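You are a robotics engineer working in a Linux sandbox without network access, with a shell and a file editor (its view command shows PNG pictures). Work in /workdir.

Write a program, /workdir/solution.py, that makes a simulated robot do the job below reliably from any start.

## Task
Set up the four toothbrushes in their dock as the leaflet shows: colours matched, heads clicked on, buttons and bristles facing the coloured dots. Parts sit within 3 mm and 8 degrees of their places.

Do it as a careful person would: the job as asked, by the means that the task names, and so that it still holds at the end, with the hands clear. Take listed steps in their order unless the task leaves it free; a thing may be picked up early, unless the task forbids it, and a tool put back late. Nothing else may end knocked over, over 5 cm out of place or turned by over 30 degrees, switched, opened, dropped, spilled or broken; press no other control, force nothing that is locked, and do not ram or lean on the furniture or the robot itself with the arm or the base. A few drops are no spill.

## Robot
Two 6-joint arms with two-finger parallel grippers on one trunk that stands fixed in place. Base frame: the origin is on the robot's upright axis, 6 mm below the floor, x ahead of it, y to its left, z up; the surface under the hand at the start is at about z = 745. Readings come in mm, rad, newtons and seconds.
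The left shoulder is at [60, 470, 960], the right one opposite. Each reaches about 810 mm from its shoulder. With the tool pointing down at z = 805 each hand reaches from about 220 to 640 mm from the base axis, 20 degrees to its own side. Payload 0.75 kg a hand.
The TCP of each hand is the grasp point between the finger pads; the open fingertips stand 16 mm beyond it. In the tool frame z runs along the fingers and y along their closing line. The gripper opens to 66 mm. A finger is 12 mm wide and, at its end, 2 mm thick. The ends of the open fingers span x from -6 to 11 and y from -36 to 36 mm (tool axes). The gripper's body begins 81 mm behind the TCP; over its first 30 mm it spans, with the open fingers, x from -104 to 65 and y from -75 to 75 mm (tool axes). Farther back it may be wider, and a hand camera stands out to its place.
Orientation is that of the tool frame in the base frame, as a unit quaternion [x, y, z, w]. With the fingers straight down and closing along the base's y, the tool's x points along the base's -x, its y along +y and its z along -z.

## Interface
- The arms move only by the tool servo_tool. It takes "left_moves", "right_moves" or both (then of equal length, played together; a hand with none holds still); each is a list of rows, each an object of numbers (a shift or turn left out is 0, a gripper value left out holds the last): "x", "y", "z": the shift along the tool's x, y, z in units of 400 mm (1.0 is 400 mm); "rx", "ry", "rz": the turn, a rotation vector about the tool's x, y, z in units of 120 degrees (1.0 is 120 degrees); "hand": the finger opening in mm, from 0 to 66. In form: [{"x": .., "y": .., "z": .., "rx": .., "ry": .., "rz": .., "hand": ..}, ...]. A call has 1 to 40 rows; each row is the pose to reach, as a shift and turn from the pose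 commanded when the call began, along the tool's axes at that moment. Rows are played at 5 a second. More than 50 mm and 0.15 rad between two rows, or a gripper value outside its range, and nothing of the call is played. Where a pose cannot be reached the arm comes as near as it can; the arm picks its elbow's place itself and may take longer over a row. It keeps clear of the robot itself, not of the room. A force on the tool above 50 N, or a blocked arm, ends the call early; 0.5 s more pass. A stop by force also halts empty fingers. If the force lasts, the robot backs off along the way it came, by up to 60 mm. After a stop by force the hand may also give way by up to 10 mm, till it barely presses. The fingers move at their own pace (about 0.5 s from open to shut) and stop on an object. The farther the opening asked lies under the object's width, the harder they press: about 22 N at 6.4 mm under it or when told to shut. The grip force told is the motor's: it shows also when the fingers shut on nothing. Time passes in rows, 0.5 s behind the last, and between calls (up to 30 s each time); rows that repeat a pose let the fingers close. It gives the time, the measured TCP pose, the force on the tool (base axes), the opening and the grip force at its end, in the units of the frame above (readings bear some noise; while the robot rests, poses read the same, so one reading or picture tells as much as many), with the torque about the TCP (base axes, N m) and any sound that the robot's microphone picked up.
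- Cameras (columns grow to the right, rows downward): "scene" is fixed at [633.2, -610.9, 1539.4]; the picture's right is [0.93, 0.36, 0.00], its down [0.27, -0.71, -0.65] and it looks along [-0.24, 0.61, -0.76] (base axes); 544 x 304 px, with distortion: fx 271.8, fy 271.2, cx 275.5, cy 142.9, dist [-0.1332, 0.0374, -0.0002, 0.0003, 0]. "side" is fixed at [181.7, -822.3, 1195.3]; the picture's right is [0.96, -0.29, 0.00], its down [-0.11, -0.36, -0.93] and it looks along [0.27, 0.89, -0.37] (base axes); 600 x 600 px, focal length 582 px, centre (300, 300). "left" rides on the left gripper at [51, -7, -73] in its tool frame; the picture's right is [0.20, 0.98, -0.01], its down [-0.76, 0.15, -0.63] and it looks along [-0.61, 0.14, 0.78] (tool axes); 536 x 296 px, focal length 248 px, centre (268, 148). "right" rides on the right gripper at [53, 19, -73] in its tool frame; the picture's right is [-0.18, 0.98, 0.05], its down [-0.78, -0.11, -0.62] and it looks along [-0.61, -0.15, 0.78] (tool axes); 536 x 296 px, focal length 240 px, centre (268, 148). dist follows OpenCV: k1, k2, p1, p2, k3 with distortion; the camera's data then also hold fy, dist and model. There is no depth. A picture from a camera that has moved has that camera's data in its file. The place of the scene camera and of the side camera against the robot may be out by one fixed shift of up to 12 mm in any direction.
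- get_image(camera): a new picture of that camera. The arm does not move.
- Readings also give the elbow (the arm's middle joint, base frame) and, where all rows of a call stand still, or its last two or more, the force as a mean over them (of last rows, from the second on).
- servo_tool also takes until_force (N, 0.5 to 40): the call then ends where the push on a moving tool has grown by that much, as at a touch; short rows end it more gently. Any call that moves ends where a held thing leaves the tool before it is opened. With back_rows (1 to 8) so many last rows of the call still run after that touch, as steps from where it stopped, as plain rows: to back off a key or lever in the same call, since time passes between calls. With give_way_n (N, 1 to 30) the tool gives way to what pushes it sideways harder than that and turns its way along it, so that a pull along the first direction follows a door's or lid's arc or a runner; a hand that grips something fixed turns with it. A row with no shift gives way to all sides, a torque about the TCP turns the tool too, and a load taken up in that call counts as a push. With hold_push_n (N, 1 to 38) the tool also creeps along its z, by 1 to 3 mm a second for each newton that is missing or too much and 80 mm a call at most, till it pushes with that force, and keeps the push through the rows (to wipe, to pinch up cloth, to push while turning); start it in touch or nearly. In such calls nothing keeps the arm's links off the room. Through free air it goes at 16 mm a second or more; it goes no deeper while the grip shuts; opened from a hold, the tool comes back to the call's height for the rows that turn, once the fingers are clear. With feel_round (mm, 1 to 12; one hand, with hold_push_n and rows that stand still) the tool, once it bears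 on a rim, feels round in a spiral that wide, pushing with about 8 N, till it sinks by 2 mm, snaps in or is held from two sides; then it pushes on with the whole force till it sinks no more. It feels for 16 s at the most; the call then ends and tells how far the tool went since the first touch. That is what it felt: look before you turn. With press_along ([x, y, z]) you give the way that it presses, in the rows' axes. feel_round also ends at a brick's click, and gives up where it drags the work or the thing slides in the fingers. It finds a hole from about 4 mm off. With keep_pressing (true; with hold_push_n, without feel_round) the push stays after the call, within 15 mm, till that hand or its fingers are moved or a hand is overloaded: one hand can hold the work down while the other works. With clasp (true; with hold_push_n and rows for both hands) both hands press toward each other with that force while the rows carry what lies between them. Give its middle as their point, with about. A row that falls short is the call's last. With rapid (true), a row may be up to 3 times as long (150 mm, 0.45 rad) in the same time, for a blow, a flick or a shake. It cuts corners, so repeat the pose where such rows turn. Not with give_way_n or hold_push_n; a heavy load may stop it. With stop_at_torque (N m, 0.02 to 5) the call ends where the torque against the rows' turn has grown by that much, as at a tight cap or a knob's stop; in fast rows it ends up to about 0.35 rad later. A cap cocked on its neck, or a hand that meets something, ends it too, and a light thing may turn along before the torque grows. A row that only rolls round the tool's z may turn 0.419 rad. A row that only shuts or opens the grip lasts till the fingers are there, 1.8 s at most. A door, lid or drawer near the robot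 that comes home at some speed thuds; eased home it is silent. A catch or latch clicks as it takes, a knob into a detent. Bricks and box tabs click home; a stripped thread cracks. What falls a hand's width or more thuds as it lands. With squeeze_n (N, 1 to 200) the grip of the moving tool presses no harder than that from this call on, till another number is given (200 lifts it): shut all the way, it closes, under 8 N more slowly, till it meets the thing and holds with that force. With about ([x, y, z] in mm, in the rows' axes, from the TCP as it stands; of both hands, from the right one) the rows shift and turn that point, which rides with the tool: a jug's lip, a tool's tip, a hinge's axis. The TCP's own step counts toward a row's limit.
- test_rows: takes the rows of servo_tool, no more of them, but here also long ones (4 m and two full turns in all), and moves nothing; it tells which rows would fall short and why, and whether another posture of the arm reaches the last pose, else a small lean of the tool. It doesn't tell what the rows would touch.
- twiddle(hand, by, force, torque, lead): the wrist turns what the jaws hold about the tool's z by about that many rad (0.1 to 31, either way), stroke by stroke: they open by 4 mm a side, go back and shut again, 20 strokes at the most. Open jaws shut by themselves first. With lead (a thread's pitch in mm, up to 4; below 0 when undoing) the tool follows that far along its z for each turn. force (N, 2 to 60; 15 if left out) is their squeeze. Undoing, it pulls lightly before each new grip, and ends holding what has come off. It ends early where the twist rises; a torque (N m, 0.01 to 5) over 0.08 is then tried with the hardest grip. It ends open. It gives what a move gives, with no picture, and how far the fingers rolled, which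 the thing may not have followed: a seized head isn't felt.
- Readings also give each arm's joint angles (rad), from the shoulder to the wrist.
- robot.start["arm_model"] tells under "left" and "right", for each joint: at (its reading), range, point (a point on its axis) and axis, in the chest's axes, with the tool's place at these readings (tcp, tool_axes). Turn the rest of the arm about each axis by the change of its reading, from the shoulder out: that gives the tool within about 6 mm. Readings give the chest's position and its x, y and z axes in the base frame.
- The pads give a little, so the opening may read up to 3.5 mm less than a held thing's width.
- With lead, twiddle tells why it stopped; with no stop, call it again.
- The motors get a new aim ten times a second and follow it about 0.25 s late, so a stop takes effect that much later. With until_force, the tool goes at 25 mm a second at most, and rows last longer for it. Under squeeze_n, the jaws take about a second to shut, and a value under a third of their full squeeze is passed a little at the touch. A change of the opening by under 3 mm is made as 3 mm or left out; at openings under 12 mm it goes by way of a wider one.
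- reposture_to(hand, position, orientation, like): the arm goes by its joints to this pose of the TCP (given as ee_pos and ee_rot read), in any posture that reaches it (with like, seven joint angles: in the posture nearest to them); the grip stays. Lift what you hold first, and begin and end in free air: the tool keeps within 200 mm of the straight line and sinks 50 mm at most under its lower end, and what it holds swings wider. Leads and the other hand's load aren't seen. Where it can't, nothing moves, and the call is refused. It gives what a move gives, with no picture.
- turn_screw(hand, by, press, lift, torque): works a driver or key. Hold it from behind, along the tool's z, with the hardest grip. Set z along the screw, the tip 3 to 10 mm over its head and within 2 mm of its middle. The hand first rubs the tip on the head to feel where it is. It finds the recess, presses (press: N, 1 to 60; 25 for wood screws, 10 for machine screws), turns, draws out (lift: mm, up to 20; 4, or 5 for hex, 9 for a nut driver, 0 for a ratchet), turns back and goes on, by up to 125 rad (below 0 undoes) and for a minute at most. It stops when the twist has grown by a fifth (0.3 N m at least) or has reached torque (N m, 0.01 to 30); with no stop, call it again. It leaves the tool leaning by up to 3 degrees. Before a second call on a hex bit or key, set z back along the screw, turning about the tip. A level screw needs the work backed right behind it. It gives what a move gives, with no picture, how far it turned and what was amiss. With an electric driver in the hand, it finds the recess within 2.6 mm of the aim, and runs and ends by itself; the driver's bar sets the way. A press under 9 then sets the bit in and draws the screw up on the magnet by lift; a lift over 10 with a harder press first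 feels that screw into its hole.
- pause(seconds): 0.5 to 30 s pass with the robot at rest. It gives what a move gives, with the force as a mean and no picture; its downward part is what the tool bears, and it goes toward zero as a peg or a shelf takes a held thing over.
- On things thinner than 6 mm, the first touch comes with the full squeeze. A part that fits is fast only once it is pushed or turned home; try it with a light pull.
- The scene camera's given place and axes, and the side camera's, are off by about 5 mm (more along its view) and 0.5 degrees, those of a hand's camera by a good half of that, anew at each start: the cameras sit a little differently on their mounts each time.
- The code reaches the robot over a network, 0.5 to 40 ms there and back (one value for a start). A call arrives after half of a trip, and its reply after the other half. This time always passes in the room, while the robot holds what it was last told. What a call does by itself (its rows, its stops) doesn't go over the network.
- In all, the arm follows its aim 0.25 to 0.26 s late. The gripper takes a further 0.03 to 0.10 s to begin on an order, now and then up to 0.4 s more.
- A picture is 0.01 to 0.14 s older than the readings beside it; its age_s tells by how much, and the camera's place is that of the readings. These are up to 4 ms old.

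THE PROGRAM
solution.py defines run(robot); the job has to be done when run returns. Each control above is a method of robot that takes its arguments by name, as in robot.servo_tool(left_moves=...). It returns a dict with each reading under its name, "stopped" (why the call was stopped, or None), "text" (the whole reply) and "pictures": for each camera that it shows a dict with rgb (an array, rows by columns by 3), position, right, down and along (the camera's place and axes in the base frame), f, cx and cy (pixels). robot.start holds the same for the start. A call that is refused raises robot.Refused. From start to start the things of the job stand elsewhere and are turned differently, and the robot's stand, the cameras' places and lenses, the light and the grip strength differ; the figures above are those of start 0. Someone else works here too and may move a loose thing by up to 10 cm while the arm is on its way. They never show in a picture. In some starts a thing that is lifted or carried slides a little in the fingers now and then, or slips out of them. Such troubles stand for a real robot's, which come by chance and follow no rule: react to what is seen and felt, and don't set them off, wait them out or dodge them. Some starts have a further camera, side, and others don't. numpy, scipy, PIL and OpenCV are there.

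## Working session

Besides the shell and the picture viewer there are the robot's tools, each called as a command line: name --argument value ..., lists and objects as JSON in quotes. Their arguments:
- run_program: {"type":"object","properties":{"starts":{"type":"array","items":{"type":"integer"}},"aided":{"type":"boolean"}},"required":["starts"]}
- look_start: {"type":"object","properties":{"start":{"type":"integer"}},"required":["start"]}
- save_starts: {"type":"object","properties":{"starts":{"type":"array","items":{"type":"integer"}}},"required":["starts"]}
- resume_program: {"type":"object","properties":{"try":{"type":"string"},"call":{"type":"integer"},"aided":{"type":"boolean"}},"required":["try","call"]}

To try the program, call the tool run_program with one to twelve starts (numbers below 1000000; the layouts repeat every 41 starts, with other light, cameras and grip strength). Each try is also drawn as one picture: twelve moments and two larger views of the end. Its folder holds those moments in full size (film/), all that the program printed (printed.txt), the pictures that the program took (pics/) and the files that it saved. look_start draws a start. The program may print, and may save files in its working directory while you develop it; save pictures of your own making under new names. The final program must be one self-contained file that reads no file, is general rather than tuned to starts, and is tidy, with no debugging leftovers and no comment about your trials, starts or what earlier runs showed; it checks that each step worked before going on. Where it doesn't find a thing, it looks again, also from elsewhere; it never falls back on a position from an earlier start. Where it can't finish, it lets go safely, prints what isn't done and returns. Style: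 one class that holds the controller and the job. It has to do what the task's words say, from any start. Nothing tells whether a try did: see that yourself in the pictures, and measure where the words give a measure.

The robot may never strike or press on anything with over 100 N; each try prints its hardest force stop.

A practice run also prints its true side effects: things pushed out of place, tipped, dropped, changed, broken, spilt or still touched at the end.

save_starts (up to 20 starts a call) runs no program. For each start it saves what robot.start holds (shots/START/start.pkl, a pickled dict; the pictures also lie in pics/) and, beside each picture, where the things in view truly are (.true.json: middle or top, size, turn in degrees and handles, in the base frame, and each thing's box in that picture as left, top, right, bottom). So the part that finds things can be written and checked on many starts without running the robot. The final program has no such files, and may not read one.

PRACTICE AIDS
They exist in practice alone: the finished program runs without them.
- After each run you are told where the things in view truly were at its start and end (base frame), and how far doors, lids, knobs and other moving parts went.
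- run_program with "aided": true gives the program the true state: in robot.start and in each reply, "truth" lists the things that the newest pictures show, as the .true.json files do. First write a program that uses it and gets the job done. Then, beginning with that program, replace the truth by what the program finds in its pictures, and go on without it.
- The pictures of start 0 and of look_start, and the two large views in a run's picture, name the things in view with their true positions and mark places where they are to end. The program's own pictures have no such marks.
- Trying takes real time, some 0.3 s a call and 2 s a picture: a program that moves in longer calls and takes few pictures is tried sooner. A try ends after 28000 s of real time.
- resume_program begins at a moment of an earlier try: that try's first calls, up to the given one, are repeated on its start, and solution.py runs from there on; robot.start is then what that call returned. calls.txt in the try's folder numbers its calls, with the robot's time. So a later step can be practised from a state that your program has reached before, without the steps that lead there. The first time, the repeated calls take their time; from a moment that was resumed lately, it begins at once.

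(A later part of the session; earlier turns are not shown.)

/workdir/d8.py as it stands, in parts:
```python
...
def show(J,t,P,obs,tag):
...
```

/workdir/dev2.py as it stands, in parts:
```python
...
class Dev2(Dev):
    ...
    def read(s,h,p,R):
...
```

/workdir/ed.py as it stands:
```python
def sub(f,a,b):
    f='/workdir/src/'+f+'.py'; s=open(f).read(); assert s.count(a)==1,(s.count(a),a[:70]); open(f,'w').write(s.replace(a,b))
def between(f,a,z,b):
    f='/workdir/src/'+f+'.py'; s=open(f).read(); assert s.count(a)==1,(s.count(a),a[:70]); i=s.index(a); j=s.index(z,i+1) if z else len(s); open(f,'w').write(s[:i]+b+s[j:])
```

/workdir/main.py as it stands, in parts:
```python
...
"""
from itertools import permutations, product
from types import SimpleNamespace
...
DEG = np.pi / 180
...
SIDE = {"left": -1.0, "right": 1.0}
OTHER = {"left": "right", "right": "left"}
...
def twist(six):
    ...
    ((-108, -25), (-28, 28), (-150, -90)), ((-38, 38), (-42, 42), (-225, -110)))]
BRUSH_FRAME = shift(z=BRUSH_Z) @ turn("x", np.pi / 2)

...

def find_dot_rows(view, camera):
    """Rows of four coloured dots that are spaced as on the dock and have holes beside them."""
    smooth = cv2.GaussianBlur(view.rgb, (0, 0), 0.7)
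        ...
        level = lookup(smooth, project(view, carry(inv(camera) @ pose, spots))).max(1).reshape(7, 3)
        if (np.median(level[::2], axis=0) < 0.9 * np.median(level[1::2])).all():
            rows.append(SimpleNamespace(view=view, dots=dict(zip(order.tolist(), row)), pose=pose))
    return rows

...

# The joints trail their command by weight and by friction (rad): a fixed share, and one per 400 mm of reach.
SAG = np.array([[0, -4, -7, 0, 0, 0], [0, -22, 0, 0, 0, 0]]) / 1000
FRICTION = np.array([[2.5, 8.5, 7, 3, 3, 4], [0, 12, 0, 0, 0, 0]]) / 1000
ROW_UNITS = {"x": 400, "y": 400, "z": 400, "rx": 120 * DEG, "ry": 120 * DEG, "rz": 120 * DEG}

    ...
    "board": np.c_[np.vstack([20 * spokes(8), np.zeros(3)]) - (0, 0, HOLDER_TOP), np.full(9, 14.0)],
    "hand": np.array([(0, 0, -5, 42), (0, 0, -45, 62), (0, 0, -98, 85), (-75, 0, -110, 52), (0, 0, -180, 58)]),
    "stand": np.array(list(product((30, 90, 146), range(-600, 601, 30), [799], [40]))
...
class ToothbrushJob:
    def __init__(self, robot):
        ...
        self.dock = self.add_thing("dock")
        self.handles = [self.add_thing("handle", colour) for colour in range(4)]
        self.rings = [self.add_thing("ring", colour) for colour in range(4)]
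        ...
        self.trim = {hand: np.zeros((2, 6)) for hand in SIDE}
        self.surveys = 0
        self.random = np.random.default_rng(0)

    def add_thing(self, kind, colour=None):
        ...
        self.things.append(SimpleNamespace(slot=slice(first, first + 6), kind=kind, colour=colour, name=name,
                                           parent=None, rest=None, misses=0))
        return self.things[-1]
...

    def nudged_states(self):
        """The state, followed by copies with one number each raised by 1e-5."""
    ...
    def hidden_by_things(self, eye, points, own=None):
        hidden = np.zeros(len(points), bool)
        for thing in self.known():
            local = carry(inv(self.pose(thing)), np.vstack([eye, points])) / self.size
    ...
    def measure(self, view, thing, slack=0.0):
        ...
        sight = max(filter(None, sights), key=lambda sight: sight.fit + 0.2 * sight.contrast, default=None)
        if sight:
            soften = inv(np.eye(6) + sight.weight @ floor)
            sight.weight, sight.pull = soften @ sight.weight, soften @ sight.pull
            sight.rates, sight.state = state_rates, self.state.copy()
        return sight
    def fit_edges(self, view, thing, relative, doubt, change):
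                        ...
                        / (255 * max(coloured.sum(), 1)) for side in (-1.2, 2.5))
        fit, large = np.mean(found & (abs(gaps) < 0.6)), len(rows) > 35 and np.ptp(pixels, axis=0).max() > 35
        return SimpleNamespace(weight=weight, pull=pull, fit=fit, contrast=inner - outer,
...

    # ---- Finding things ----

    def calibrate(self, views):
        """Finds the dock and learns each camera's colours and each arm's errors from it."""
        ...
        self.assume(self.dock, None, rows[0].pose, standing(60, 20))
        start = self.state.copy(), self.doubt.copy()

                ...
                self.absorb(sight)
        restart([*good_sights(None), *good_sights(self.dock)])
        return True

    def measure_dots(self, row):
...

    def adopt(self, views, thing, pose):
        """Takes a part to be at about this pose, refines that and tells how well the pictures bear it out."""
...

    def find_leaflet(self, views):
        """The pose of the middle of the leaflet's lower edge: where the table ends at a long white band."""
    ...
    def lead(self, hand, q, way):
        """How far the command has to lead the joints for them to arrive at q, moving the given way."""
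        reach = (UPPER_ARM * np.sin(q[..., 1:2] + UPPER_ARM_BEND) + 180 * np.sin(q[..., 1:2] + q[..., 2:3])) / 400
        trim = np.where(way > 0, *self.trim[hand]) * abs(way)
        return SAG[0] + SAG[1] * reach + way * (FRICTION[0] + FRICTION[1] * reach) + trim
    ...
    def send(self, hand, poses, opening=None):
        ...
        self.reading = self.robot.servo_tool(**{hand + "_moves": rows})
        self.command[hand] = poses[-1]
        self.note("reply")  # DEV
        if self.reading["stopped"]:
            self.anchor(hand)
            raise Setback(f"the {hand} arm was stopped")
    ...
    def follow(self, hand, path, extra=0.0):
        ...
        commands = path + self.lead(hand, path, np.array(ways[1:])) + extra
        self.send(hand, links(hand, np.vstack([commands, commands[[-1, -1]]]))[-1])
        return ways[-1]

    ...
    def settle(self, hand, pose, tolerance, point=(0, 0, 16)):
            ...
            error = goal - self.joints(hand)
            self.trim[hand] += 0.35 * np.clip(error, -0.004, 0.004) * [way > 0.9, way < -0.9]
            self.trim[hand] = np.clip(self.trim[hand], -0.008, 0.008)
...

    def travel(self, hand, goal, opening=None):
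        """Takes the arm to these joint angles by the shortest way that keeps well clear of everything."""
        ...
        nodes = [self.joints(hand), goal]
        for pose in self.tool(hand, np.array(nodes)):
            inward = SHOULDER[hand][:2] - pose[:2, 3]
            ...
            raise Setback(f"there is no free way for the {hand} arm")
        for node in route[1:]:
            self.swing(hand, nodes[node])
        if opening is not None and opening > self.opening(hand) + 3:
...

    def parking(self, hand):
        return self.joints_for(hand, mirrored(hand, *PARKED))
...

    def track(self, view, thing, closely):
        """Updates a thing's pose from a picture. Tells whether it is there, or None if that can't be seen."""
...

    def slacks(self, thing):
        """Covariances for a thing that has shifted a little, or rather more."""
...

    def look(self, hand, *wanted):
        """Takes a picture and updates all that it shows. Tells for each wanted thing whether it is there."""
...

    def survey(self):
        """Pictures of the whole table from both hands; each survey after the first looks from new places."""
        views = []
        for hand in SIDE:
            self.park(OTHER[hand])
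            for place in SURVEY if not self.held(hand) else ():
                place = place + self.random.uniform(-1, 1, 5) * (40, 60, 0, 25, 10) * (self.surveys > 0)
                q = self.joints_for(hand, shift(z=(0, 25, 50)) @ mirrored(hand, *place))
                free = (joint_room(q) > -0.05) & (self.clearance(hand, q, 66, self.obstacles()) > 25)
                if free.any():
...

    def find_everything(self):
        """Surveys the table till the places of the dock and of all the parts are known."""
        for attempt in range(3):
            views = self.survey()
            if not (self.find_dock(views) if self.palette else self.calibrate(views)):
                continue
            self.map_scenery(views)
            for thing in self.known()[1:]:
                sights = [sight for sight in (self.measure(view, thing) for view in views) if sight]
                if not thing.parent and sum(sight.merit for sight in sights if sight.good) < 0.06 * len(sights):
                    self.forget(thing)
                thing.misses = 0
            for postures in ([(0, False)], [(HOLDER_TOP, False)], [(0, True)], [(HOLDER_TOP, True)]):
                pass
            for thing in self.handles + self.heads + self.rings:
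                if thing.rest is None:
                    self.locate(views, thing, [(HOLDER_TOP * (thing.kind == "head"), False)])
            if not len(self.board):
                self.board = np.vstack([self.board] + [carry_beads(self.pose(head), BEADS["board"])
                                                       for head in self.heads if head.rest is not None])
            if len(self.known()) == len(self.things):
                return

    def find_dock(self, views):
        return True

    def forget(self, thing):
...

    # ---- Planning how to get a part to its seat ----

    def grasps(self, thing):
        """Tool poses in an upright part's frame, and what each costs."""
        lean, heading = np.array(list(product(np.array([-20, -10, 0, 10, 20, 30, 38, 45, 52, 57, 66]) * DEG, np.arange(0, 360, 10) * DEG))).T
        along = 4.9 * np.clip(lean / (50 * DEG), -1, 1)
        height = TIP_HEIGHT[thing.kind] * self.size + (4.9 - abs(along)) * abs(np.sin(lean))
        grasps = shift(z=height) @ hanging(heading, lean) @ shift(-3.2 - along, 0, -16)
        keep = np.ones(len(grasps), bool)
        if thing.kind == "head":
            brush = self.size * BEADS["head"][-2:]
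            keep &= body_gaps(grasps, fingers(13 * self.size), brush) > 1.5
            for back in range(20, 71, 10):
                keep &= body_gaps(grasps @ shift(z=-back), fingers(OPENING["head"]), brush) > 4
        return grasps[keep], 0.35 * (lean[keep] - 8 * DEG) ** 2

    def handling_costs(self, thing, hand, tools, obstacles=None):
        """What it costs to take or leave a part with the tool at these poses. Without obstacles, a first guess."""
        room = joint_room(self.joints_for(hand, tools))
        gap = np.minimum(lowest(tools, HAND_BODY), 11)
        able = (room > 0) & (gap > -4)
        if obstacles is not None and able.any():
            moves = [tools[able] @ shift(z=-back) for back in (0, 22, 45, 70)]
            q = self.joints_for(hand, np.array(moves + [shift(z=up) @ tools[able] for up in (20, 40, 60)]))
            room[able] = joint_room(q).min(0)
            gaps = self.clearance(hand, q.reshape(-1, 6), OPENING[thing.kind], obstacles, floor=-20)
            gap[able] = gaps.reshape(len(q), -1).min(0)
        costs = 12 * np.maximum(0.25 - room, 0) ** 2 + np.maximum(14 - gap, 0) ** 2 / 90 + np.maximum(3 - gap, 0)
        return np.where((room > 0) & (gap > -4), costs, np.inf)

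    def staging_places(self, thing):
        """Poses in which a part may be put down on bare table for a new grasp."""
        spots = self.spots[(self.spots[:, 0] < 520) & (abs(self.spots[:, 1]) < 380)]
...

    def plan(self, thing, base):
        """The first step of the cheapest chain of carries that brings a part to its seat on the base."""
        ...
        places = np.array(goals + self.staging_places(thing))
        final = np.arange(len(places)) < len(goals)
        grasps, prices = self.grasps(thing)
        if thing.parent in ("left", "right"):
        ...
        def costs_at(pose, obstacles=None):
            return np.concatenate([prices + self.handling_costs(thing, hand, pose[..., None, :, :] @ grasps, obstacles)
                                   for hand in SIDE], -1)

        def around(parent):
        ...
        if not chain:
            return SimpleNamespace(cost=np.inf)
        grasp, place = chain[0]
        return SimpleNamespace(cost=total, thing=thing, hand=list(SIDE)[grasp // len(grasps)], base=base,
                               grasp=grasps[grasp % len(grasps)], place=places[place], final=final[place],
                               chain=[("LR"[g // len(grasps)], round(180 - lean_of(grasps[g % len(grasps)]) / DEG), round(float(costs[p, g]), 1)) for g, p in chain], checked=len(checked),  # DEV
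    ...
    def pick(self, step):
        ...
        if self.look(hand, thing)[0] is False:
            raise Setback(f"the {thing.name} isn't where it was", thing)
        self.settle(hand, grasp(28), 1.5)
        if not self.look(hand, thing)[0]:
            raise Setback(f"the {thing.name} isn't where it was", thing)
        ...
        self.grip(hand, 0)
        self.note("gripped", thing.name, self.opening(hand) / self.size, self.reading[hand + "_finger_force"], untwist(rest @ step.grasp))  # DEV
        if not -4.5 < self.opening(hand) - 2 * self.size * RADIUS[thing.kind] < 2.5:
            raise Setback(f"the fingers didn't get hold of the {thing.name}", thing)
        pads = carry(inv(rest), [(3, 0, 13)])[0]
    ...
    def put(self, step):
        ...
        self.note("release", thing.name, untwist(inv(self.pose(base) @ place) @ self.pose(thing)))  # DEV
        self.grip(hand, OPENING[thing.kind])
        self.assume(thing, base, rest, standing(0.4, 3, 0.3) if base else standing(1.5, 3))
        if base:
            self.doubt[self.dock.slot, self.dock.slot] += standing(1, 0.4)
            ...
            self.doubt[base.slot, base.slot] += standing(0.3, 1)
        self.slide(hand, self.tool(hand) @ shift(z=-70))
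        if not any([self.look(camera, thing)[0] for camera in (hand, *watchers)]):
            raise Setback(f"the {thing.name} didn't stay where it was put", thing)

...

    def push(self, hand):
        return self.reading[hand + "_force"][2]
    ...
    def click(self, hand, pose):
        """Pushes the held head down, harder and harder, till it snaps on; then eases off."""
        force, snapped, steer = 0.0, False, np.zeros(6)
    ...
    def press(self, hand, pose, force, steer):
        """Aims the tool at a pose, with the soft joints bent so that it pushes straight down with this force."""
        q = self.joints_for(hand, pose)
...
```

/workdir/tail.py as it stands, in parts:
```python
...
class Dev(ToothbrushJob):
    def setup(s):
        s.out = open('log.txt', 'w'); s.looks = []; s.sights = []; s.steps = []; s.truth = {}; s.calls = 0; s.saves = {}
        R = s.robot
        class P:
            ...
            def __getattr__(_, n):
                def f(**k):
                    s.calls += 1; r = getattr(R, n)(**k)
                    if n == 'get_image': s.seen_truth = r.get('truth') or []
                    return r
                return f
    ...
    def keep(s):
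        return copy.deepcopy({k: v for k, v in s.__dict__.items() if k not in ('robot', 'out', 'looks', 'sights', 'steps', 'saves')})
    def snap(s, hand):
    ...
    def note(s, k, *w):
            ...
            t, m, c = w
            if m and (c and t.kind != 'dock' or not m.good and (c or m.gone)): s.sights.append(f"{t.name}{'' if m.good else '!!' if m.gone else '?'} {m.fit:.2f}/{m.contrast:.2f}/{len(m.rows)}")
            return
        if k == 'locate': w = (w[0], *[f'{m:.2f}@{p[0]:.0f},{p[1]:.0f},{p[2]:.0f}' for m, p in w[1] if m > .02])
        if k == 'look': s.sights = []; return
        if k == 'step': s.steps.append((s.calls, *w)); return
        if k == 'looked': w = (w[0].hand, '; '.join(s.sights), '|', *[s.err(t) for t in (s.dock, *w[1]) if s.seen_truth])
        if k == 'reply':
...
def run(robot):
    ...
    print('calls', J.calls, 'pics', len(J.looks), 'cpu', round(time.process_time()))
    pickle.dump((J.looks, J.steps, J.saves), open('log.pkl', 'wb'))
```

View /workdir/tmp/a.png

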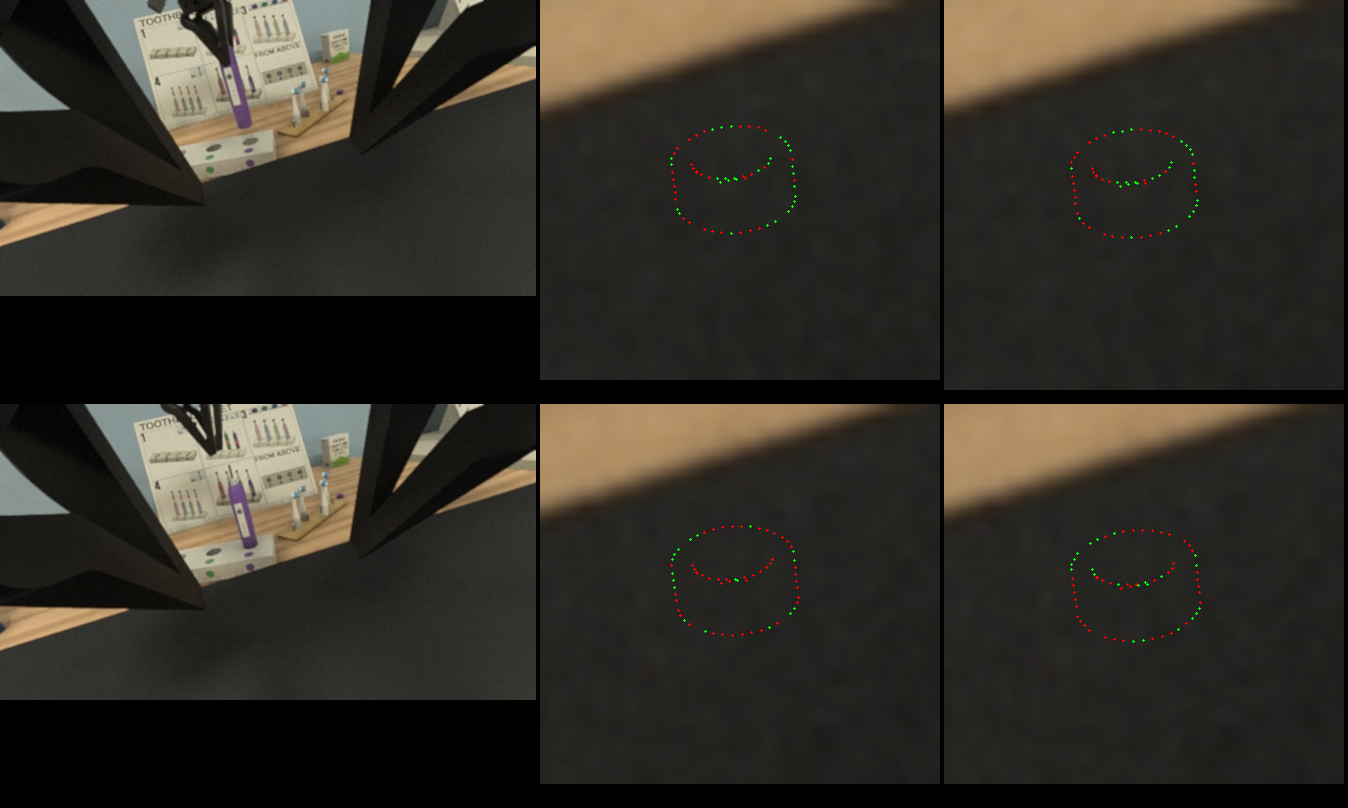

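```bash
cd /workdir && cp -r src tmp/src_018 && python3 - <<'E'
from ed import *
# ---- constants
sub('p1c','''SAG = np.array([[0, -4, -7, 0, 0, 0], [0, -22, 0, 0, 0, 0]]) / 1000
FRICTION = np.array([[2.5, 8.5, 7, 3, 3, 4], [0, 12, 0, 0, 0, 0]]) / 1000
''','''SAG = np.array([[0, 0, -5, 0, -2, 0], [0, -25.5, 0, 0, 0, 0]]) / 1000
FRICTION = np.array([[2.4, 10, 7, 3, 3, 3.5], [0, 10.3, 0, 0, 0, 0]]) / 1000
''')
sub('p1c','# The joints trail','''GRASP_LEANS = np.array([-57, -45, -20, -10, 0, 10, 20, 30, 38, 45, 52, 57, 66, 75]) * DEG
MOST_TRIES = 12

# The joints trail''')
sub('p1','BRUSH_FRAME = shift','PLATFORM = solid(product((-200, 180), (-640, 640), (0, 833)))\nBRUSH_FRAME = shift')
sub('p1','def find_dot_rows(view, camera):\n    """Rows of four coloured dots that are spaced as on the dock and have holes beside them."""',
 'def find_dot_rows(view, camera, known_order):\n    """Rows of four dots that are spaced as on the dock, and are in the known order or else have holes beside them."""')
sub('p1','        if (np.median(level[::2], axis=0) < 0.9 * np.median(level[1::2])).all():\n',
 '        holes = np.median(level[::2], axis=0) < 0.9 * np.median(level[1::2])\n        if (order == known_order if known_order else holes).all():\n')
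# ---- state
sub('p2','parent=None, rest=None, misses=0))','parent=None, rest=None, misses=0, tries=0, clicked=False, checked=False))')
sub('p2','''        self.handles = [self.add''','''        self.dock.order = []
        self.handles = [self.add''')
sub('p2','''    def nudged_states(self):''','''    def turn_doubt(self, thing):
        """How many degrees a part may be turned about its axis from where it is thought to be."""
        return np.sqrt(abs(self.doubt[thing.slot, thing.slot][5, 5])) / DEG

    def forget(self, thing):
        for other in self.things:
            if other.parent is thing:
                self.forget(other)
        thing.parent = thing.rest = None

    def nudged_states(self):''')
sub('p2','        hidden = np.zeros(len(points), bool)\n','        table = (0, 0, self.state[TABLE])\n        hidden = crosses(PLATFORM, eye + table, points + table, 10)\n')
sub('p2','''        if sight:
            soften =''','''        if sight:
            if thing.kind == "handle" and not sight.front_seen:
                floor[5, 5] += 1
            soften =''')
between('p2','        fit, large = np.mean','    # ---- Finding things','''        matched, eye = found & (abs(gaps) < 0.6), inv(relative)[:3, 3] - (0, 0, BUTTON_Z)
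        on_panel = (abs(rows[:, :3] - (0, PANEL_Y, np.mean(PANEL_Z))) < (6, 3, 30)).all(1)
        fit, large = matched.mean(), len(rows) > 35 and np.ptp(pixels, axis=0).max() > 35
        return SimpleNamespace(weight=weight, pull=pull, change=change, edge_rates=rates, fit=fit, contrast=inner - outer,
                               merit=(fit - 0.3) * (min(inner, 0.6) - outer), gone=fit < 0.6 and inner - outer < 0.05,
                               front_seen=matched[on_panel].sum() > 24 and -eye[1] > 0.52 * norm(eye),
                               pixels=pixels, gaps=gaps, found=found, rows=rows, normals=normals, relative=relative @ twist(change),  # DEV
                               good=bool(fit > 0.5 and inner - outer > 0.15 or large and fit > 0.7))

''')
between('p2','    def calibrate(self, views):','        start = self.state.copy(), self.doubt.copy()','''    def learn_colours(self, views, rows):
        """Takes each camera's colours from the dock's dots and from the table."""
        for hand in SIDE:
            own = [row.dots for row in rows if row.view.hand == hand]
            white = np.median([dot.white for dots in own for dot in dots.values()], axis=0)
            hues = [max((dots[colour].hue for dots in own), key=norm) for colour in range(4)]
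            wood = np.median([chroma(view.rgb[:150:4, 180:360:4]) for view in views if view.hand == hand], (0, 1, 2))
            self.palette[hand] = np.vstack([white + hues, white, wood])
        for view in views:
            view.layers = colour_layers(view.rgb, self.palette[view.hand])
        self.dock.order = list(rows[0].dots)

    def find_dock(self, views):
        """Finds the dock by its dots, and learns the errors of both arms from it."""
        rows = [row for view in views for row in find_dot_rows(view, self.camera(view), self.dock.order)]
        groups = [[row for row in rows if norm(row.pose[:2, 3] - seed.pose[:2, 3]) < 60 and list(row.dots) == list(seed.dots)]
                  for seed in rows]
        rows = max(groups, key=len, default=[])
        if not self.palette and {row.view.hand for row in rows} == set(SIDE):
            self.learn_colours(views, rows)
        if not (self.palette and rows):
            return
        self.assume(self.dock, None, rows[0].pose, standing(60, 20))
''')
sub('p2','        restart([*good_sights(None), *good_sights(self.dock)])\n        return True\n','        restart([*good_sights(None), *good_sights(self.dock)])\n')
# ---- locating
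sub('p2b','''        random = np.random.default_rng(0)
''','''        dot = carry(self.pose(self.dock) @ self.seat(self.handles[thing.colour], self.dock), [(0, DOT_Y - HOLE_Y, 0)])
        places = places[norm((places - dot)[:, :2], axis=1) > 9]
        random = np.random.default_rng(0)
''')
between('p2b','    def adopt(self','    def find_leaflet','''    def weigh(self, views, thing):
        """How well several pictures bear out a thing's pose, and the sights that do."""
        sights = [sight for sight in (self.measure(view, thing) for view in views) if sight]
        good = [sight for sight in sights if sight.good]
        return sum(sight.merit for sight in good) / (len(sights) + 2), good

    def adopt(self, views, thing, base, pose):
        """Takes a part to be at about this pose, refines that and tells how well the pictures bear it out."""
        doubt = standing(0.7 if base else 1.5, 10 * (thing.kind != "ring"), 2 if base else 0.5 * (pose[2, 3] > 1))
        if lean_of(pose) > 0.1:
            doubt = spread_about((0, 0, HEIGHT[thing.kind] / 2), 2, (4, 4, 15))
        self.assume(thing, base, pose, doubt)
        if thing.kind == "handle":
            thing.rest = pose @ turn("z", self.panel_turn(views, thing)[0])
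        merit, sights = self.weigh(views, thing)
        for sight in sights:
            self.absorb(sight)
        return merit

    def whereabouts(self, views, thing):
        """Batches of guesses (base, pose on it) where a part may be, the likeliest first."""
        floors = (HOLDER_TOP, 0, DOCK_TOP) if thing.kind == "head" else (0, HOLDER_TOP, DOCK_TOP)
        for floor, lying in product(floors, (False, True)):
            yield [(None, pose) for pose in self.guesses(views, thing, floor * self.size, lying)]
        bases = {"handle": [self.dock], "ring": [self.handles[thing.colour]],
                 "head": [handle for handle in self.handles if not self.on(handle, "head")]}[thing.kind]
        yield [(base, self.seat(thing, base) @ shift(z=up)) for base in bases if base.rest is not None for up in (0, 7, 14)]

    def locate(self, views, thing):
        """Looks for a part in several pictures."""
        best, found = 0.04, None
        for batch in self.whereabouts(views, thing):
            merits = []  # DEV
            for base, pose in batch:
                before = self.state.copy(), self.doubt.copy()
                merit = self.adopt(views, thing, base, pose)
                merits.append((merit, self.pose(thing)))  # DEV
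                if merit > best:
                    best, found = merit, (base, inv(self.pose(base)) @ self.pose(thing))
                self.state, self.doubt = before
                self.forget(thing)
            self.note("locate", thing.name, merits)  # DEV
            if best > 0.11:
                break
        if found:
            self.adopt(views, thing, *found)

''')
# ---- moving
between('p3','        reach = (UPPER_ARM','        trim = np.where','''        _, _, elbow, wrist, _, _, tool = (frame[..., :1, 3] for frame in links(hand, q * (0, 1, 1, 1, 1, 1)))
        reach = (0.28 * elbow + 0.44 * wrist + (0.36 if self.held(hand) in self.handles else 0.28) * tool) / 400
''')
sub('p3','''        self.command[hand] = poses[-1]
''','''        self.command[hand] = poses[-1]
        if "snap" in self.reading["text"] and self.held(hand) in self.heads:
            self.held(hand).clicked = True
''')
sub('p3','''        self.send(hand, links(hand, np.vstack([commands, commands[[-1, -1]]]))[-1])
''','''        before = self.joints(hand)  # DEV
        self.send(hand, links(hand, np.vstack([commands, commands[[-1, -1]]]))[-1])
        self.note("follow", hand, before, path[-1], commands[-1], self.joints(hand), ways[-1], self.held(hand) in self.handles, np.any(extra))  # DEV
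''')
between('p3','            self.trim[hand] += 0.35','            miss =','''            self.trim[hand] += LEARNING * np.clip(error, -0.007, 0.007) * [way > 0.9, way < -0.9]
            self.trim[hand] = np.clip(self.trim[hand], -0.012, 0.012)
''')
sub('p1c','ROW_UNITS =','LEARNING = np.array([0.3, 0.45, 0.25, 0.2, 0.2, 0.2])\nROW_UNITS =')
between('p3','        for pose in self.tool(hand, np.array(nodes)):','        marks =','''        nodes = np.vstack([nodes, *(self.raised(hand, q) for q in nodes)])
''')
sub('p3','    def travel(self','''    def raised(self, hand, q):
        """Rows of joint angles that put the tool higher up, and perhaps nearer to the shoulder."""
        pose = self.tool(hand, q)
        inward = SHOULDER[hand][:2] - pose[:2, 3]
        q = self.joints_for(hand, np.array([shift(*inward / norm(inward) * back, up) @ pose
                                            for up, back in product((40, 90, 150, 220, 300), (0, 60, 160))]))
        return q[joint_room(q) > 0]

    def travel(self''')
sub('p3','    def parking(self','''    def rise(self, hand):
        """Lifts a hand above all parts, wherever they stand."""
        q = np.vstack([self.joints(hand), self.raised(hand, self.joints(hand))])
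        high = lowest(self.tool(hand, q), fingers(66) + HAND_BODY) > 185
        if high.argmax():
            self.travel(hand, q[high.argmax()])

    def parking(self''')
# ---- looking
between('p4','    def track(self','    def slacks','''    def catch_up(self, view, thing):
        """Widens the search for a thing that isn't quite where it was thought to be."""
        if thing.kind == "handle" and self.turn_doubt(thing) > 5:
            angle, plainness = self.panel_turn([view], thing)
            if plainness > 0.19:
                self.assume(thing, thing.parent, inv(self.pose(thing.parent)) @ self.pose(thing) @ turn("z", angle),
                            spread_about((0, 0, BUTTON_Z), 0.7, (1, 1, 8)))
        sight = self.measure(view, thing)
        fit = sight.fit if sight and sight.good else 0.5
        for slack in self.slacks(thing) if fit < 0.85 else ():
            wider = self.measure(view, thing, slack)
            if wider and wider.good and wider.fit > fit + 0.1:
                moved = abs(wider.edge_rates @ (wider.change - (sight.change if sight else 0)))
                if np.percentile(moved, 90) > 1.5:
                    self.note("slack", thing.name, round(fit, 2), round(wider.fit, 2), wider.change)  # DEV
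                    self.doubt[thing.slot, thing.slot] += slack
                    self.absorb(wider)
                    return

    def track(self, views, thing, closely):
        """Updates a thing's pose from pictures. Tells whether it is there, or None if that can't be seen."""
        for view in views if closely else ():
            self.catch_up(view, thing)
        verdicts = []
        for view in views:
            sight = self.measure(view, thing)
            self.note("sight", thing, sight, closely)  # DEV
            if sight and sight.good and (closely or sight.fit > 0.7):
                self.absorb(sight)
            if sight and (sight.good or sight.gone and norm((self.pose(thing) - self.camera(view))[:3, 3]) < 350):
                verdicts.append(sight.good)
        if verdicts:
            thing.misses = 0 if any(verdicts) else thing.misses + 1
        return any(verdicts) if verdicts else None

''')
between('p4','    def look(self','    def survey','''    def look(self, hands, *wanted):
        """Takes pictures and updates all that they show. Tells for each wanted thing whether it is there."""
        views = [self.snap(hand) for hand in hands]
        self.note("look")  # DEV
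        self.doubt[:TABLE, :TABLE] += np.diag(np.r_[ARM_DOUBT, ARM_DOUBT] * 0.004) ** 2
        for view in views:
            sight = not self.held(view.hand) and self.measure(view, SimpleNamespace(kind="fingers", opening=view.opening))
            if sight and sight.good:
                self.absorb(sight)
        seen = {thing.slot.start: self.track(views, thing, thing in wanted or thing is self.dock) for thing in self.known()}
        self.note("looked", hands, wanted)  # DEV
        return [seen[thing.slot.start] for thing in wanted]

    def vantage(self, hand, thing, height, wish, other_q):
        """The cost and joint angles of the best free view of a thing; wish prices the directions to the eye."""
        point = carry(self.pose(thing), [(0, 0, height * self.size)])[0]
        heading, lean, distance = np.array(list(product(np.arange(-180, 180, 15) * DEG, np.arange(-30, 61, 15) * DEG,
                                                        (140, 180, 230, 300, 390, 500)))).T
        poses = shift(*point) @ hanging(heading, lean) @ shift(*-(CAMERA_AT + distance[:, None] * CAMERA_AIM).T)
        q, eyes = self.joints_for(hand, poses), carry(poses, [CAMERA_AT])[:, 0]
        ways = (eyes - point) / distance[:, None]
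        costs = distance / 120 + 1.5 * abs(ways[:, 2] - 0.5) + wish(ways)
        order = [i for i in np.argsort(costs) if joint_room(q[i]) > 0.03 and costs[i] < np.inf]
        obstacles = np.vstack([self.obstacles(), self.whole_arm(OTHER[hand], other_q) + (0, 0, 0, 45)])
        screens = np.vstack([self.scenery, self.arm_beads(OTHER[hand], other_q)])
        for i in np.array(order)[self.clearance(hand, q[order], 66, obstacles) > 30] if order else ():
            across = np.cross(ways[i], (0, 0, 1))
            spots = point + 15 * ways[i] + np.outer((-8, 0, 8), across / norm(across))
            hidden = self.hidden_by_hand(OTHER[hand], other_q, self.opening(OTHER[hand]), eyes[i], spots, 2, True)
            hidden |= self.hidden_by_things(eyes[i], spots + 12 * ways[i], thing)
            if not hidden.any() and bead_gaps(np.c_[np.linspace(point, eyes[i], 20), np.zeros(20)][None], screens) > 0:
                return costs[i], q[i]
        return np.inf, None

    def post_watcher(self, hand, height, wish):
        """Brings the other hand's camera to where it sees what this hand holds. Gives the cameras that see it."""
        _, q = self.vantage(OTHER[hand], self.held(hand), height, wish, self.joints(hand))
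        if q is None:
            return [hand]
        self.travel(OTHER[hand], q, 66)
        return [hand, OTHER[hand]]

    def inspect(self, handle):
        """Looks a docked toothbrush over, if possible from its front."""
        front = -self.pose(handle)[:3, 1]
        parts = [thing for thing in self.known() if handle in (thing, thing.parent)]
        options = {hand: self.vantage(hand, handle, RING_SEAT, lambda ways: 12 * np.maximum(0.7 - ways @ front, 0),
                                      self.parking(OTHER[hand])) for hand in SIDE}
        hand = min(options, key=lambda hand: options[hand][0])
        handle.checked = True
        if options[hand][1] is not None:
            self.park(OTHER[hand])
            self.travel(hand, options[hand][1], 66)
            for part in parts:
                self.doubt[part.slot, part.slot] += standing(0.3, 3, 0.5)
            for part, there in zip(parts, self.look([hand], *parts)):
                if there is False:
                    self.lose(part, f"the {part.name} isn't in its place any more")

''')
sub('p4','''        views = []
        for hand in SIDE:
            self.park(OTHER[hand])
            for place in SURVEY if not self.held(hand) else ():
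''','''        views = []
        for hand in SIDE:
            self.rise(hand)
        for hand in SIDE:
            self.park(OTHER[hand])
            for place in SURVEY:
''')
between('p4','    def find_everything','    # ---- Planning','''    def find_everything(self):
        """Surveys the table for the dock and for all parts."""
        views = self.survey()
        if self.dock.rest is None or self.dock.misses or self.weigh(views, self.dock)[0] < 0.1:
            self.find_dock(views)
        if self.dock.rest is not None:
            self.map_scenery(views)
            for thing in self.known()[1:]:
                if thing.rest is not None and (thing.misses or not thing.parent):
                    self.note("weigh", thing.name, self.weigh(views, thing)[0])  # DEV
                    if self.weigh(views, thing)[0] < 0.08:
                        self.forget(thing)
            for thing in self.handles + self.heads + self.rings:
                if thing.rest is None:
                    self.locate(views, thing)
                    if thing in self.heads and thing.rest is not None and self.stands_on_board(thing):
                        self.board = np.vstack([self.board, carry_beads(self.pose(thing), BEADS["board"])])
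        for thing in self.things:
            thing.misses = 0
            thing.tries += 2 * (thing.rest is None)
        self.note("found")  # DEV

    def stands_on_board(self, thing):
        return lean_of(self.pose(thing)) < 0.1 and 4 < self.pose(thing)[2, 3] < 13

''')
between('p4','    def grasps(self','    def staging_places','''    def grasps(self, thing):
        """Tool poses in a part's frame, and what each costs. A head that has to be pushed again is taken by its taper."""
        lean, heading = np.array(list(product(GRASP_LEANS, np.arange(0, 360, 10) * DEG))).T
        along = 4.9 * np.clip(lean / (50 * DEG), -1, 1)
        tip, width = (31, 11) if thing in self.heads and thing.parent in self.handles else (TIP_HEIGHT[thing.kind], 13)
        height = tip * self.size + (4.9 - abs(along)) * abs(np.sin(lean))
        grasps = shift(z=height) @ hanging(heading, lean) @ shift(-3.2 - along, 0, -16)
        keep = np.ones(len(grasps), bool)
        if thing.kind == "head":
            brush = self.size * BEADS["head"][-2:]
            keep &= body_gaps(grasps, fingers(width * self.size), brush) > 1.5
            for back in range(20, 71, 10):
                keep &= body_gaps(grasps @ shift(z=-back), fingers(OPENING["head"]), brush) > 4
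        return grasps[keep], 0.35 * (lean[keep] - 8 * DEG) ** 2

    def handling_costs(self, thing, hand, tools, obstacles=None):
        """What it costs to take or leave a part with the tool at these poses. Without obstacles, a first guess."""
        room = joint_room(self.joints_for(hand, tools))
        gap = np.minimum(lowest(tools, HAND_BODY), 11)
        able = (room > 0) & (gap > -4) & (lowest(tools, fingers(OPENING[thing.kind])) > 0.5) & (abs(tools[..., 2, 1]) < 0.4)
        if obstacles is not None and able.any():
            moves = [tools[able] @ shift(z=-back) for back in (0, 22, 45, 70)]
            q = self.joints_for(hand, np.array(moves + [shift(z=up) @ tools[able] for up in (20, 40, 60)]))
            room[able] = joint_room(q).min(0)
            gaps = self.clearance(hand, q.reshape(-1, 6), OPENING[thing.kind], obstacles, floor=-20)
            gap[able] = gaps.reshape(len(q), -1).min(0)
        costs = 12 * np.maximum(0.25 - room, 0) ** 2 + np.maximum(14 - gap, 0) ** 2 / 90 + np.maximum(3 - gap, 0)
        return np.where(able & (room > 0) & (gap > -4), costs + abs(tools[..., 2, 1]), np.inf)

''')
between('p4','    def plan(self','        final = np.arange','''    def goals(self, thing, base):
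        """The poses in which a part may be brought to its seat. A ring may be turned, and tipped a little."""
        seat = self.pose(base) @ self.seat(thing, base)
        seat = shift(*seat[:3, 3]) @ turn("z", yaw_of(seat))
        if thing.kind != "ring":
            return [seat]
        outward = min((seat[:3, 3] - SHOULDER[hand] for hand in SIDE), key=norm)
        tipped = twist([*seat[:3, 3], *12 * DEG * np.cross(outward, (0, 0, 1)) / norm(outward[:2])])
        return [pose @ turn("z", yaw) for pose in (seat, tipped) for yaw in np.arange(0, 360, 30) * DEG]

    def plan(self, thing, base):
        """The first step of the cheapest chain of carries that brings a part to its seat, or with no base, aside."""
        goals = self.goals(thing, base) if base else []
        places = np.array(goals + self.staging_places(thing)).reshape(-1, 4, 4)
''')
sub('p4','        final = np.arange(len(places)) < len(goals)\n','        final = np.arange(len(places)) < len(goals or places)\n')
sub('p4','''                                   for hand in SIDE], -1)
''','''                                   for hand in SIDE], -1) + 60 * (1 - pose[..., 2:3, 2])
''')
sub('p4','''hand=list(SIDE)[grasp // len(grasps)], base=base,
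                               grasp=grasps[grasp % len(grasps)], place=places[place], final=final[place],''','''hand=list(SIDE)[grasp // len(grasps)], aim=base,
                               grasp=grasps[grasp % len(grasps)], place=places[place], base=base if final[place] else None,''')
E
cat > src/p5.py <<'E'

    # ---- Handling the parts ----

    def lose(self, thing, message):
        self.forget(thing)
        raise Setback(message)

    def pick(self, step):
        """Takes a part and lifts it. A handle or head that already is in its seat is put right there."""
        thing, hand, parent = step.thing, step.hand, step.thing.parent
        thing.tries += 1
        thing.aim, thing.snags = step.aim, 0

        def grasp(back):
            return self.pose(thing) @ step.grasp @ shift(z=-back)

        self.park(OTHER[hand])
        self.travel(hand, self.joints_for(hand, grasp(70)), OPENING[thing.kind])
        if self.look([hand], thing)[0] is False:
            self.lose(thing, f"the {thing.name} isn't where it was")
        self.settle(hand, grasp(28), 1.5)
        if not self.look([hand], thing)[0]:
            self.lose(thing, f"the {thing.name} isn't where it was")
        self.settle(hand, grasp(8), 1.5)
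        self.settle(hand, grasp(0), 0.6)
        if thing in self.heads and self.stands_on_board(thing):
            self.board = np.vstack([self.board, carry_beads(self.pose(thing), BEADS["peg"])])
        self.take_hold(hand, thing)
        if parent and step.base and thing.kind != "ring":
            self.slide(hand, self.tool_for(hand, shift(z=(self.pose(thing) - step.place)[2, 3]) @ step.place))
            self.leave(hand, step.base, step.place, [hand])
            return
        thing.clicked = False
        self.slide(hand, shift(z=55 if parent else 35) @ self.tool(hand))
        self.check_hold([hand])

    def take_hold(self, hand, thing):
        """Shuts the fingers on a part, which they push to their middle."""
        rest = inv(self.tool(hand)) @ self.pose(thing)
        self.grip(hand, 0)
        self.note("gripped", thing.name, self.opening(hand) / self.size, self.reading[hand + "_finger_force"])  # DEV
        if not -5 < self.opening(hand) - 2 * self.size * RADIUS[thing.kind] < 2.5:
            self.grip(hand, OPENING[thing.kind])
            self.lose(thing, f"the fingers didn't get hold of the {thing.name}")
        pads = carry(inv(rest), [(3, 0, 13)])[0]
        rest = shift(y=-carry(rest, [pads * (0, 0, 1)])[0, 1]) @ rest
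        self.assume(thing, hand, rest, spread_about(pads, 0.7, (1.5, 1.5, np.hypot(2, self.turn_doubt(thing)))))

    def check_hold(self, cameras):
        """Looks at what the first of these hands holds, which may have slid in the fingers. Tells whether it is seen."""
        thing = self.held(cameras[0])
        if self.opening(cameras[0]) < 3:
            self.lose(thing, f"the {thing.name} has slipped out of the fingers")
        self.doubt[thing.slot, thing.slot] += 0.01 * self.slacks(thing)[0]
        return self.look(cameras, thing)[0]

    def tool_for(self, hand, pose):
        """The tool's pose that gives the held part this pose."""
        return pose @ inv(self.pose(self.held(hand))) @ self.tool(hand)

    def show_front(self, hand):
        """Shows the held handle's button to the other hand's camera till it is known how the handle is turned."""
        handle = self.held(hand)
        for attempt in range(3):
            if self.turn_doubt(handle) < 1.6:
                break
            if attempt:
                poses = np.array([shift(x, -y * SIDE[hand], z) @ turn("z", yaw * DEG) for x, y, z, yaw
                                  in product((300, 400), (60, 180), (60, 190), range(0, 360, 15))])
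                q = self.joints_for(hand, self.tool_for(hand, poses))
                able = (joint_room(q) > 0.1) & (self.clearance(hand, q, 30, self.obstacles(handle), handle) > 30)
                facing = poses[:, :3, 1] @ (0.6 * (2 - attempt), SIDE[hand], 0) + poses[:, 2, 3] / 1000
                if able.any():
                    self.travel(hand, q[able][facing[able].argmax()])
            front = -self.pose(handle)[:3, 1]
            cameras = self.post_watcher(hand, 70, lambda ways: np.where(ways @ front > 0.68, -3 * ways @ front, np.inf))
            if cameras[1:]:
                self.check_hold(cameras)
                self.park(OTHER[hand])

    def put(self, thing):
        """Carries the held part to its seat, or to a place on the table for a new grasp, and leaves it there."""
        hand = thing.parent
        thing.snags += 1
        if thing.snags > 6:
            self.let_go(hand)
            return
        self.park(OTHER[hand])
        step = self.plan(thing, thing.aim if thing.snags < 4 else None)
        if step.cost < np.inf and step.base is self.dock:
            self.show_front(hand)
            step = self.plan(thing, thing.aim)
        if step.cost == np.inf:
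            raise Setback(f"there is no place to put the {thing.name}")
        base, place = step.base, inv(self.pose(step.base)) @ step.place
        depth = DEPTH[thing.kind] * self.size if base else 0
        self.note("put", thing.name, step.cost, step.chain)  # DEV

        def above(height):
            return shift(z=height) @ self.pose(base) @ place

        def hover(height, tolerance):
            self.settle(hand, self.tool_for(hand, above(height)), tolerance, inv(self.tool_for(hand, np.eye(4)))[:3, 3])

        self.travel(hand, self.joints_for(hand, self.tool_for(hand, above(depth + 30))))
        cameras = [hand]
        if base:
            side, front = self.tool(hand)[:3, 1], -self.pose(thing)[:3, 1] * (thing.kind == "handle")
            cameras = self.post_watcher(hand, 0 if base is self.dock else -25,
                                        lambda ways: -1.5 * abs(ways @ side) - np.minimum(ways @ front, 0.6))
        for height, tolerance in ((depth + 7, 1.0), (depth + 3, 0.6)):
            if not self.check_hold(cameras) and base:
                raise Setback(f"the {thing.name} can't be seen in the fingers")
            hover(height, tolerance if base else 1.2)
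        if base and thing.kind == "ring":
            hover(12, 0.6)
        self.note("entry", thing.name, untwist(inv(above(0)) @ self.pose(thing)))  # DEV
        height = {"handle": -0.3, "ring": 1.5 + 40 * lean_of(place), "head": depth - 6}[thing.kind] if base else -0.3
        if not self.lower(hand, self.tool_for(hand, above(height))) and base:
            raise Setback(f"the {thing.name} didn't go down")
        self.leave(hand, base, above(0), cameras)

    def leave(self, hand, base, place, cameras):
        """Lets go of a part at its place, draws back and sees that the part has stayed. A head is clicked on first."""
        thing = self.held(hand)
        if base and thing in self.heads:
            with suppress(Setback):
                self.click(hand, self.tool_for(hand, place))
        self.note("release", thing.name, untwist(inv(place) @ self.pose(thing)))  # DEV
        pose = inv(self.pose(base)) @ self.pose(thing)
        spot = self.seat(thing, base)[:3, 3] if base else pose[:3, 3] * (1, 1, 0)
        loose = bool(base) and thing in self.heads and not thing.clicked
        self.grip(hand, OPENING[thing.kind])
        self.assume(thing, base, shift(*spot + (0, 0, 5 * loose)) @ turn("z", yaw_of(pose)),
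                    standing(0.4 if base else 1.5, np.hypot(2, self.turn_doubt(thing)), 4 if loose else 0.3 * bool(base)))
        if base:
            self.doubt[self.dock.slot, self.dock.slot] += standing(1, 0.4)
            thing.checked = base.checked = False
        if base in self.handles:
            self.doubt[base.slot, base.slot] += standing(0.3, 1)
        self.slide(hand, self.tool(hand) @ shift(z=-70))
        if not self.look(cameras, thing)[0]:
            self.lose(thing, f"the {thing.name} didn't stay where it was put")

    def push(self, hand):
        return self.reading[hand + "_force"][2]

    def lower(self, hand, pose):
        """Lowers the tool to a pose in short steps, and stops where it meets something. Tells whether it got there."""
        for _ in range(int((self.tool(hand) - pose)[2, 3] / 4) + 5):
            left = (self.tool(hand) - pose)[2, 3]
            if left < 0.9:
                break
            self.slide(hand, shift(z=max(left - 5, 0)) @ pose)
            self.note("lower", (self.tool(hand) - pose)[:3, 3], self.reading[hand + "_force"])  # DEV
            if self.push(hand) > 7 or left < 3 and (self.tool(hand) - pose)[2, 3] > left - 0.3:
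                break
        return (self.tool(hand) - pose)[2, 3] < 3

    def click(self, hand, pose):
        """Pushes the held head down, harder and harder, till it snaps on; then eases off."""
        head, force, steer = self.held(hand), 0.0, np.zeros(6)
        for _ in range(30):
            left = (self.tool(hand) - pose)[2, 3]
            if head.clicked or self.push(hand) > 42 or left < -5:
                break
            self.press(hand, shift(z=left - 2.5) @ pose, force, steer)
            now = self.tool(hand)
            self.note("click", force, (now - pose)[:3, 3], untwist(now @ inv(pose))[3:] / DEG, self.reading[hand + "_force"], self.opening(hand))  # DEV
            astray = self.joints_for(hand, shift(z=(now - pose)[2, 3]) @ pose) - self.joints(hand)
            steer += 0.5 * np.clip(astray, -0.004, 0.004)
            if (now - pose)[2, 3] > left - 1.5:
                force += 3.5
        for share in (0.6, 0.25, 0) if force else ():
            self.press(hand, shift(z=(self.tool(hand) - pose)[2, 3]) @ pose, share * force, share * steer)
            self.note("ease", (self.tool(hand) - pose)[:3, 3], self.reading[hand + "_force"])  # DEV

    def press(self, hand, pose, force, steer):
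        """Aims the tool at a pose, with the soft joints bent so that it pushes straight down with this force."""
        q = self.joints_for(hand, pose)
        heights = carry(self.tool(hand, q + np.vstack([np.zeros(6), 1e-5 * np.eye(6)])), [(3, 0, 13)])[:, 0, 2]
        self.follow(hand, q[None], steer - force * (heights[1:] - heights[0]) / 1e-5 / STIFFNESS)

    def let_go(self, hand):
        """Sets the held part down on whatever is under it."""
        thing = self.held(hand)
        beads = self.beads(thing)
        with suppress(Setback):
            drop = min((beads[:, 2] - beads[:, 3]).min() + 3, lowest(self.tool(hand), fingers(0) + HAND_BODY) - 2)
            self.lower(hand, shift(z=-drop) @ self.tool(hand))
        self.forget(thing)
        self.grip(hand, OPENING[thing.kind])
        self.back_off(hand)

    def back_off(self, hand):
        """After a setback, finds out whether a hand still holds its part, and gets it into free air."""
        if self.held(hand):
            self.grip(hand, 0)
            if self.opening(hand) < 3:
                self.forget(self.held(hand))
        load = self.held(hand)
        if load and self.clearance(hand, self.joints(hand)[None], self.opening(hand), self.obstacles(load), load) < 15:
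            self.slide(hand, shift(z=35) @ self.tool(hand))
        elif not load and self.reaching[hand]:
            self.reaching[hand] = False
            self.slide(hand, self.tool(hand) @ shift(z=-60))

    # ---- The job ----

    def on(self, base, kind):
        return next((thing for thing in self.known() if thing.parent is base and thing.kind == kind), None)

    def is_home(self, thing):
        """Whether a part sits in its seat as it should."""
        if thing is None or thing.parent in (None, *SIDE):
            return False
        off = inv(self.pose(thing.parent) @ self.seat(thing, thing.parent)) @ self.pose(thing)
        allowed = 4 if thing.kind == "handle" and not self.on(thing, "ring") else 180 if thing.kind == "ring" else 5.5
        return norm(off[:3, 3]) < 2.6 and abs(yaw_of(off)) <= allowed * DEG and (thing.clicked or thing.kind != "head")

    def tasks(self):
        """The parts that are due, each with its base. Far seats go first, since the hand leans over the nearer ones."""
        def distance(handle):
            hole = (self.pose(self.dock) @ self.seat(handle, self.dock))[:2, 3]
            return min(norm(hole - SHOULDER[hand][:2]) for hand in SIDE)

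        handles = sorted(self.handles, key=distance, reverse=True)
        bare = [handle for handle in handles if handle.parent is self.dock and not self.on(handle, "head")]
        ringed = [handle for handle in bare if self.is_home(self.on(handle, "ring"))]
        for tasks in ([(handle, self.dock) for handle in handles], [(self.rings[handle.colour], handle) for handle in bare],
                      [(head, head.parent) for head in self.heads if head.parent],
                      [(head, handle) for handle in ringed[:1] for head in self.heads if not head.parent]):
            tasks = [(thing, base) for thing, base in tasks
                     if thing.rest is not None and thing.tries < MOST_TRIES and not self.is_home(thing)]
            if tasks:
                return tasks
        return []

    def next_step(self, tasks):
        """The carry to begin with. Where the parts that are due are hemmed in, it takes a neighbour aside."""
        steps = []
        for thing, base in tasks:
            steps.append(self.plan(thing, base))
            if thing.kind != "head" and steps[-1].first < 2:
                return steps[-1]
        best = min(steps, key=lambda step: step.cost)
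        if best.first > 3:
            gaps = {other.slot.start: bead_gaps(self.beads(other)[None], self.beads(best.thing))[0] for other in self.known()}
            for other in sorted(self.known()[1:], key=lambda other: gaps[other.slot.start]):
                if other is not best.thing and not other.parent and other.tries < 3 and gaps[other.slot.start] < 130:
                    aside = self.plan(other, None)
                    if aside.first < min(best.first, 3):
                        return aside
        if best.cost == np.inf:
            best.thing.tries += 4
            best.thing.misses += 3
            raise Setback(f"the hands can't get the {best.thing.name} to its seat")
        return best

    def advance(self):
        """Does the next piece of work. Tells whether there was any."""
        load = self.held("left") or self.held("right")
        unchecked = [handle for handle in self.handles if handle.parent is self.dock and not handle.checked]
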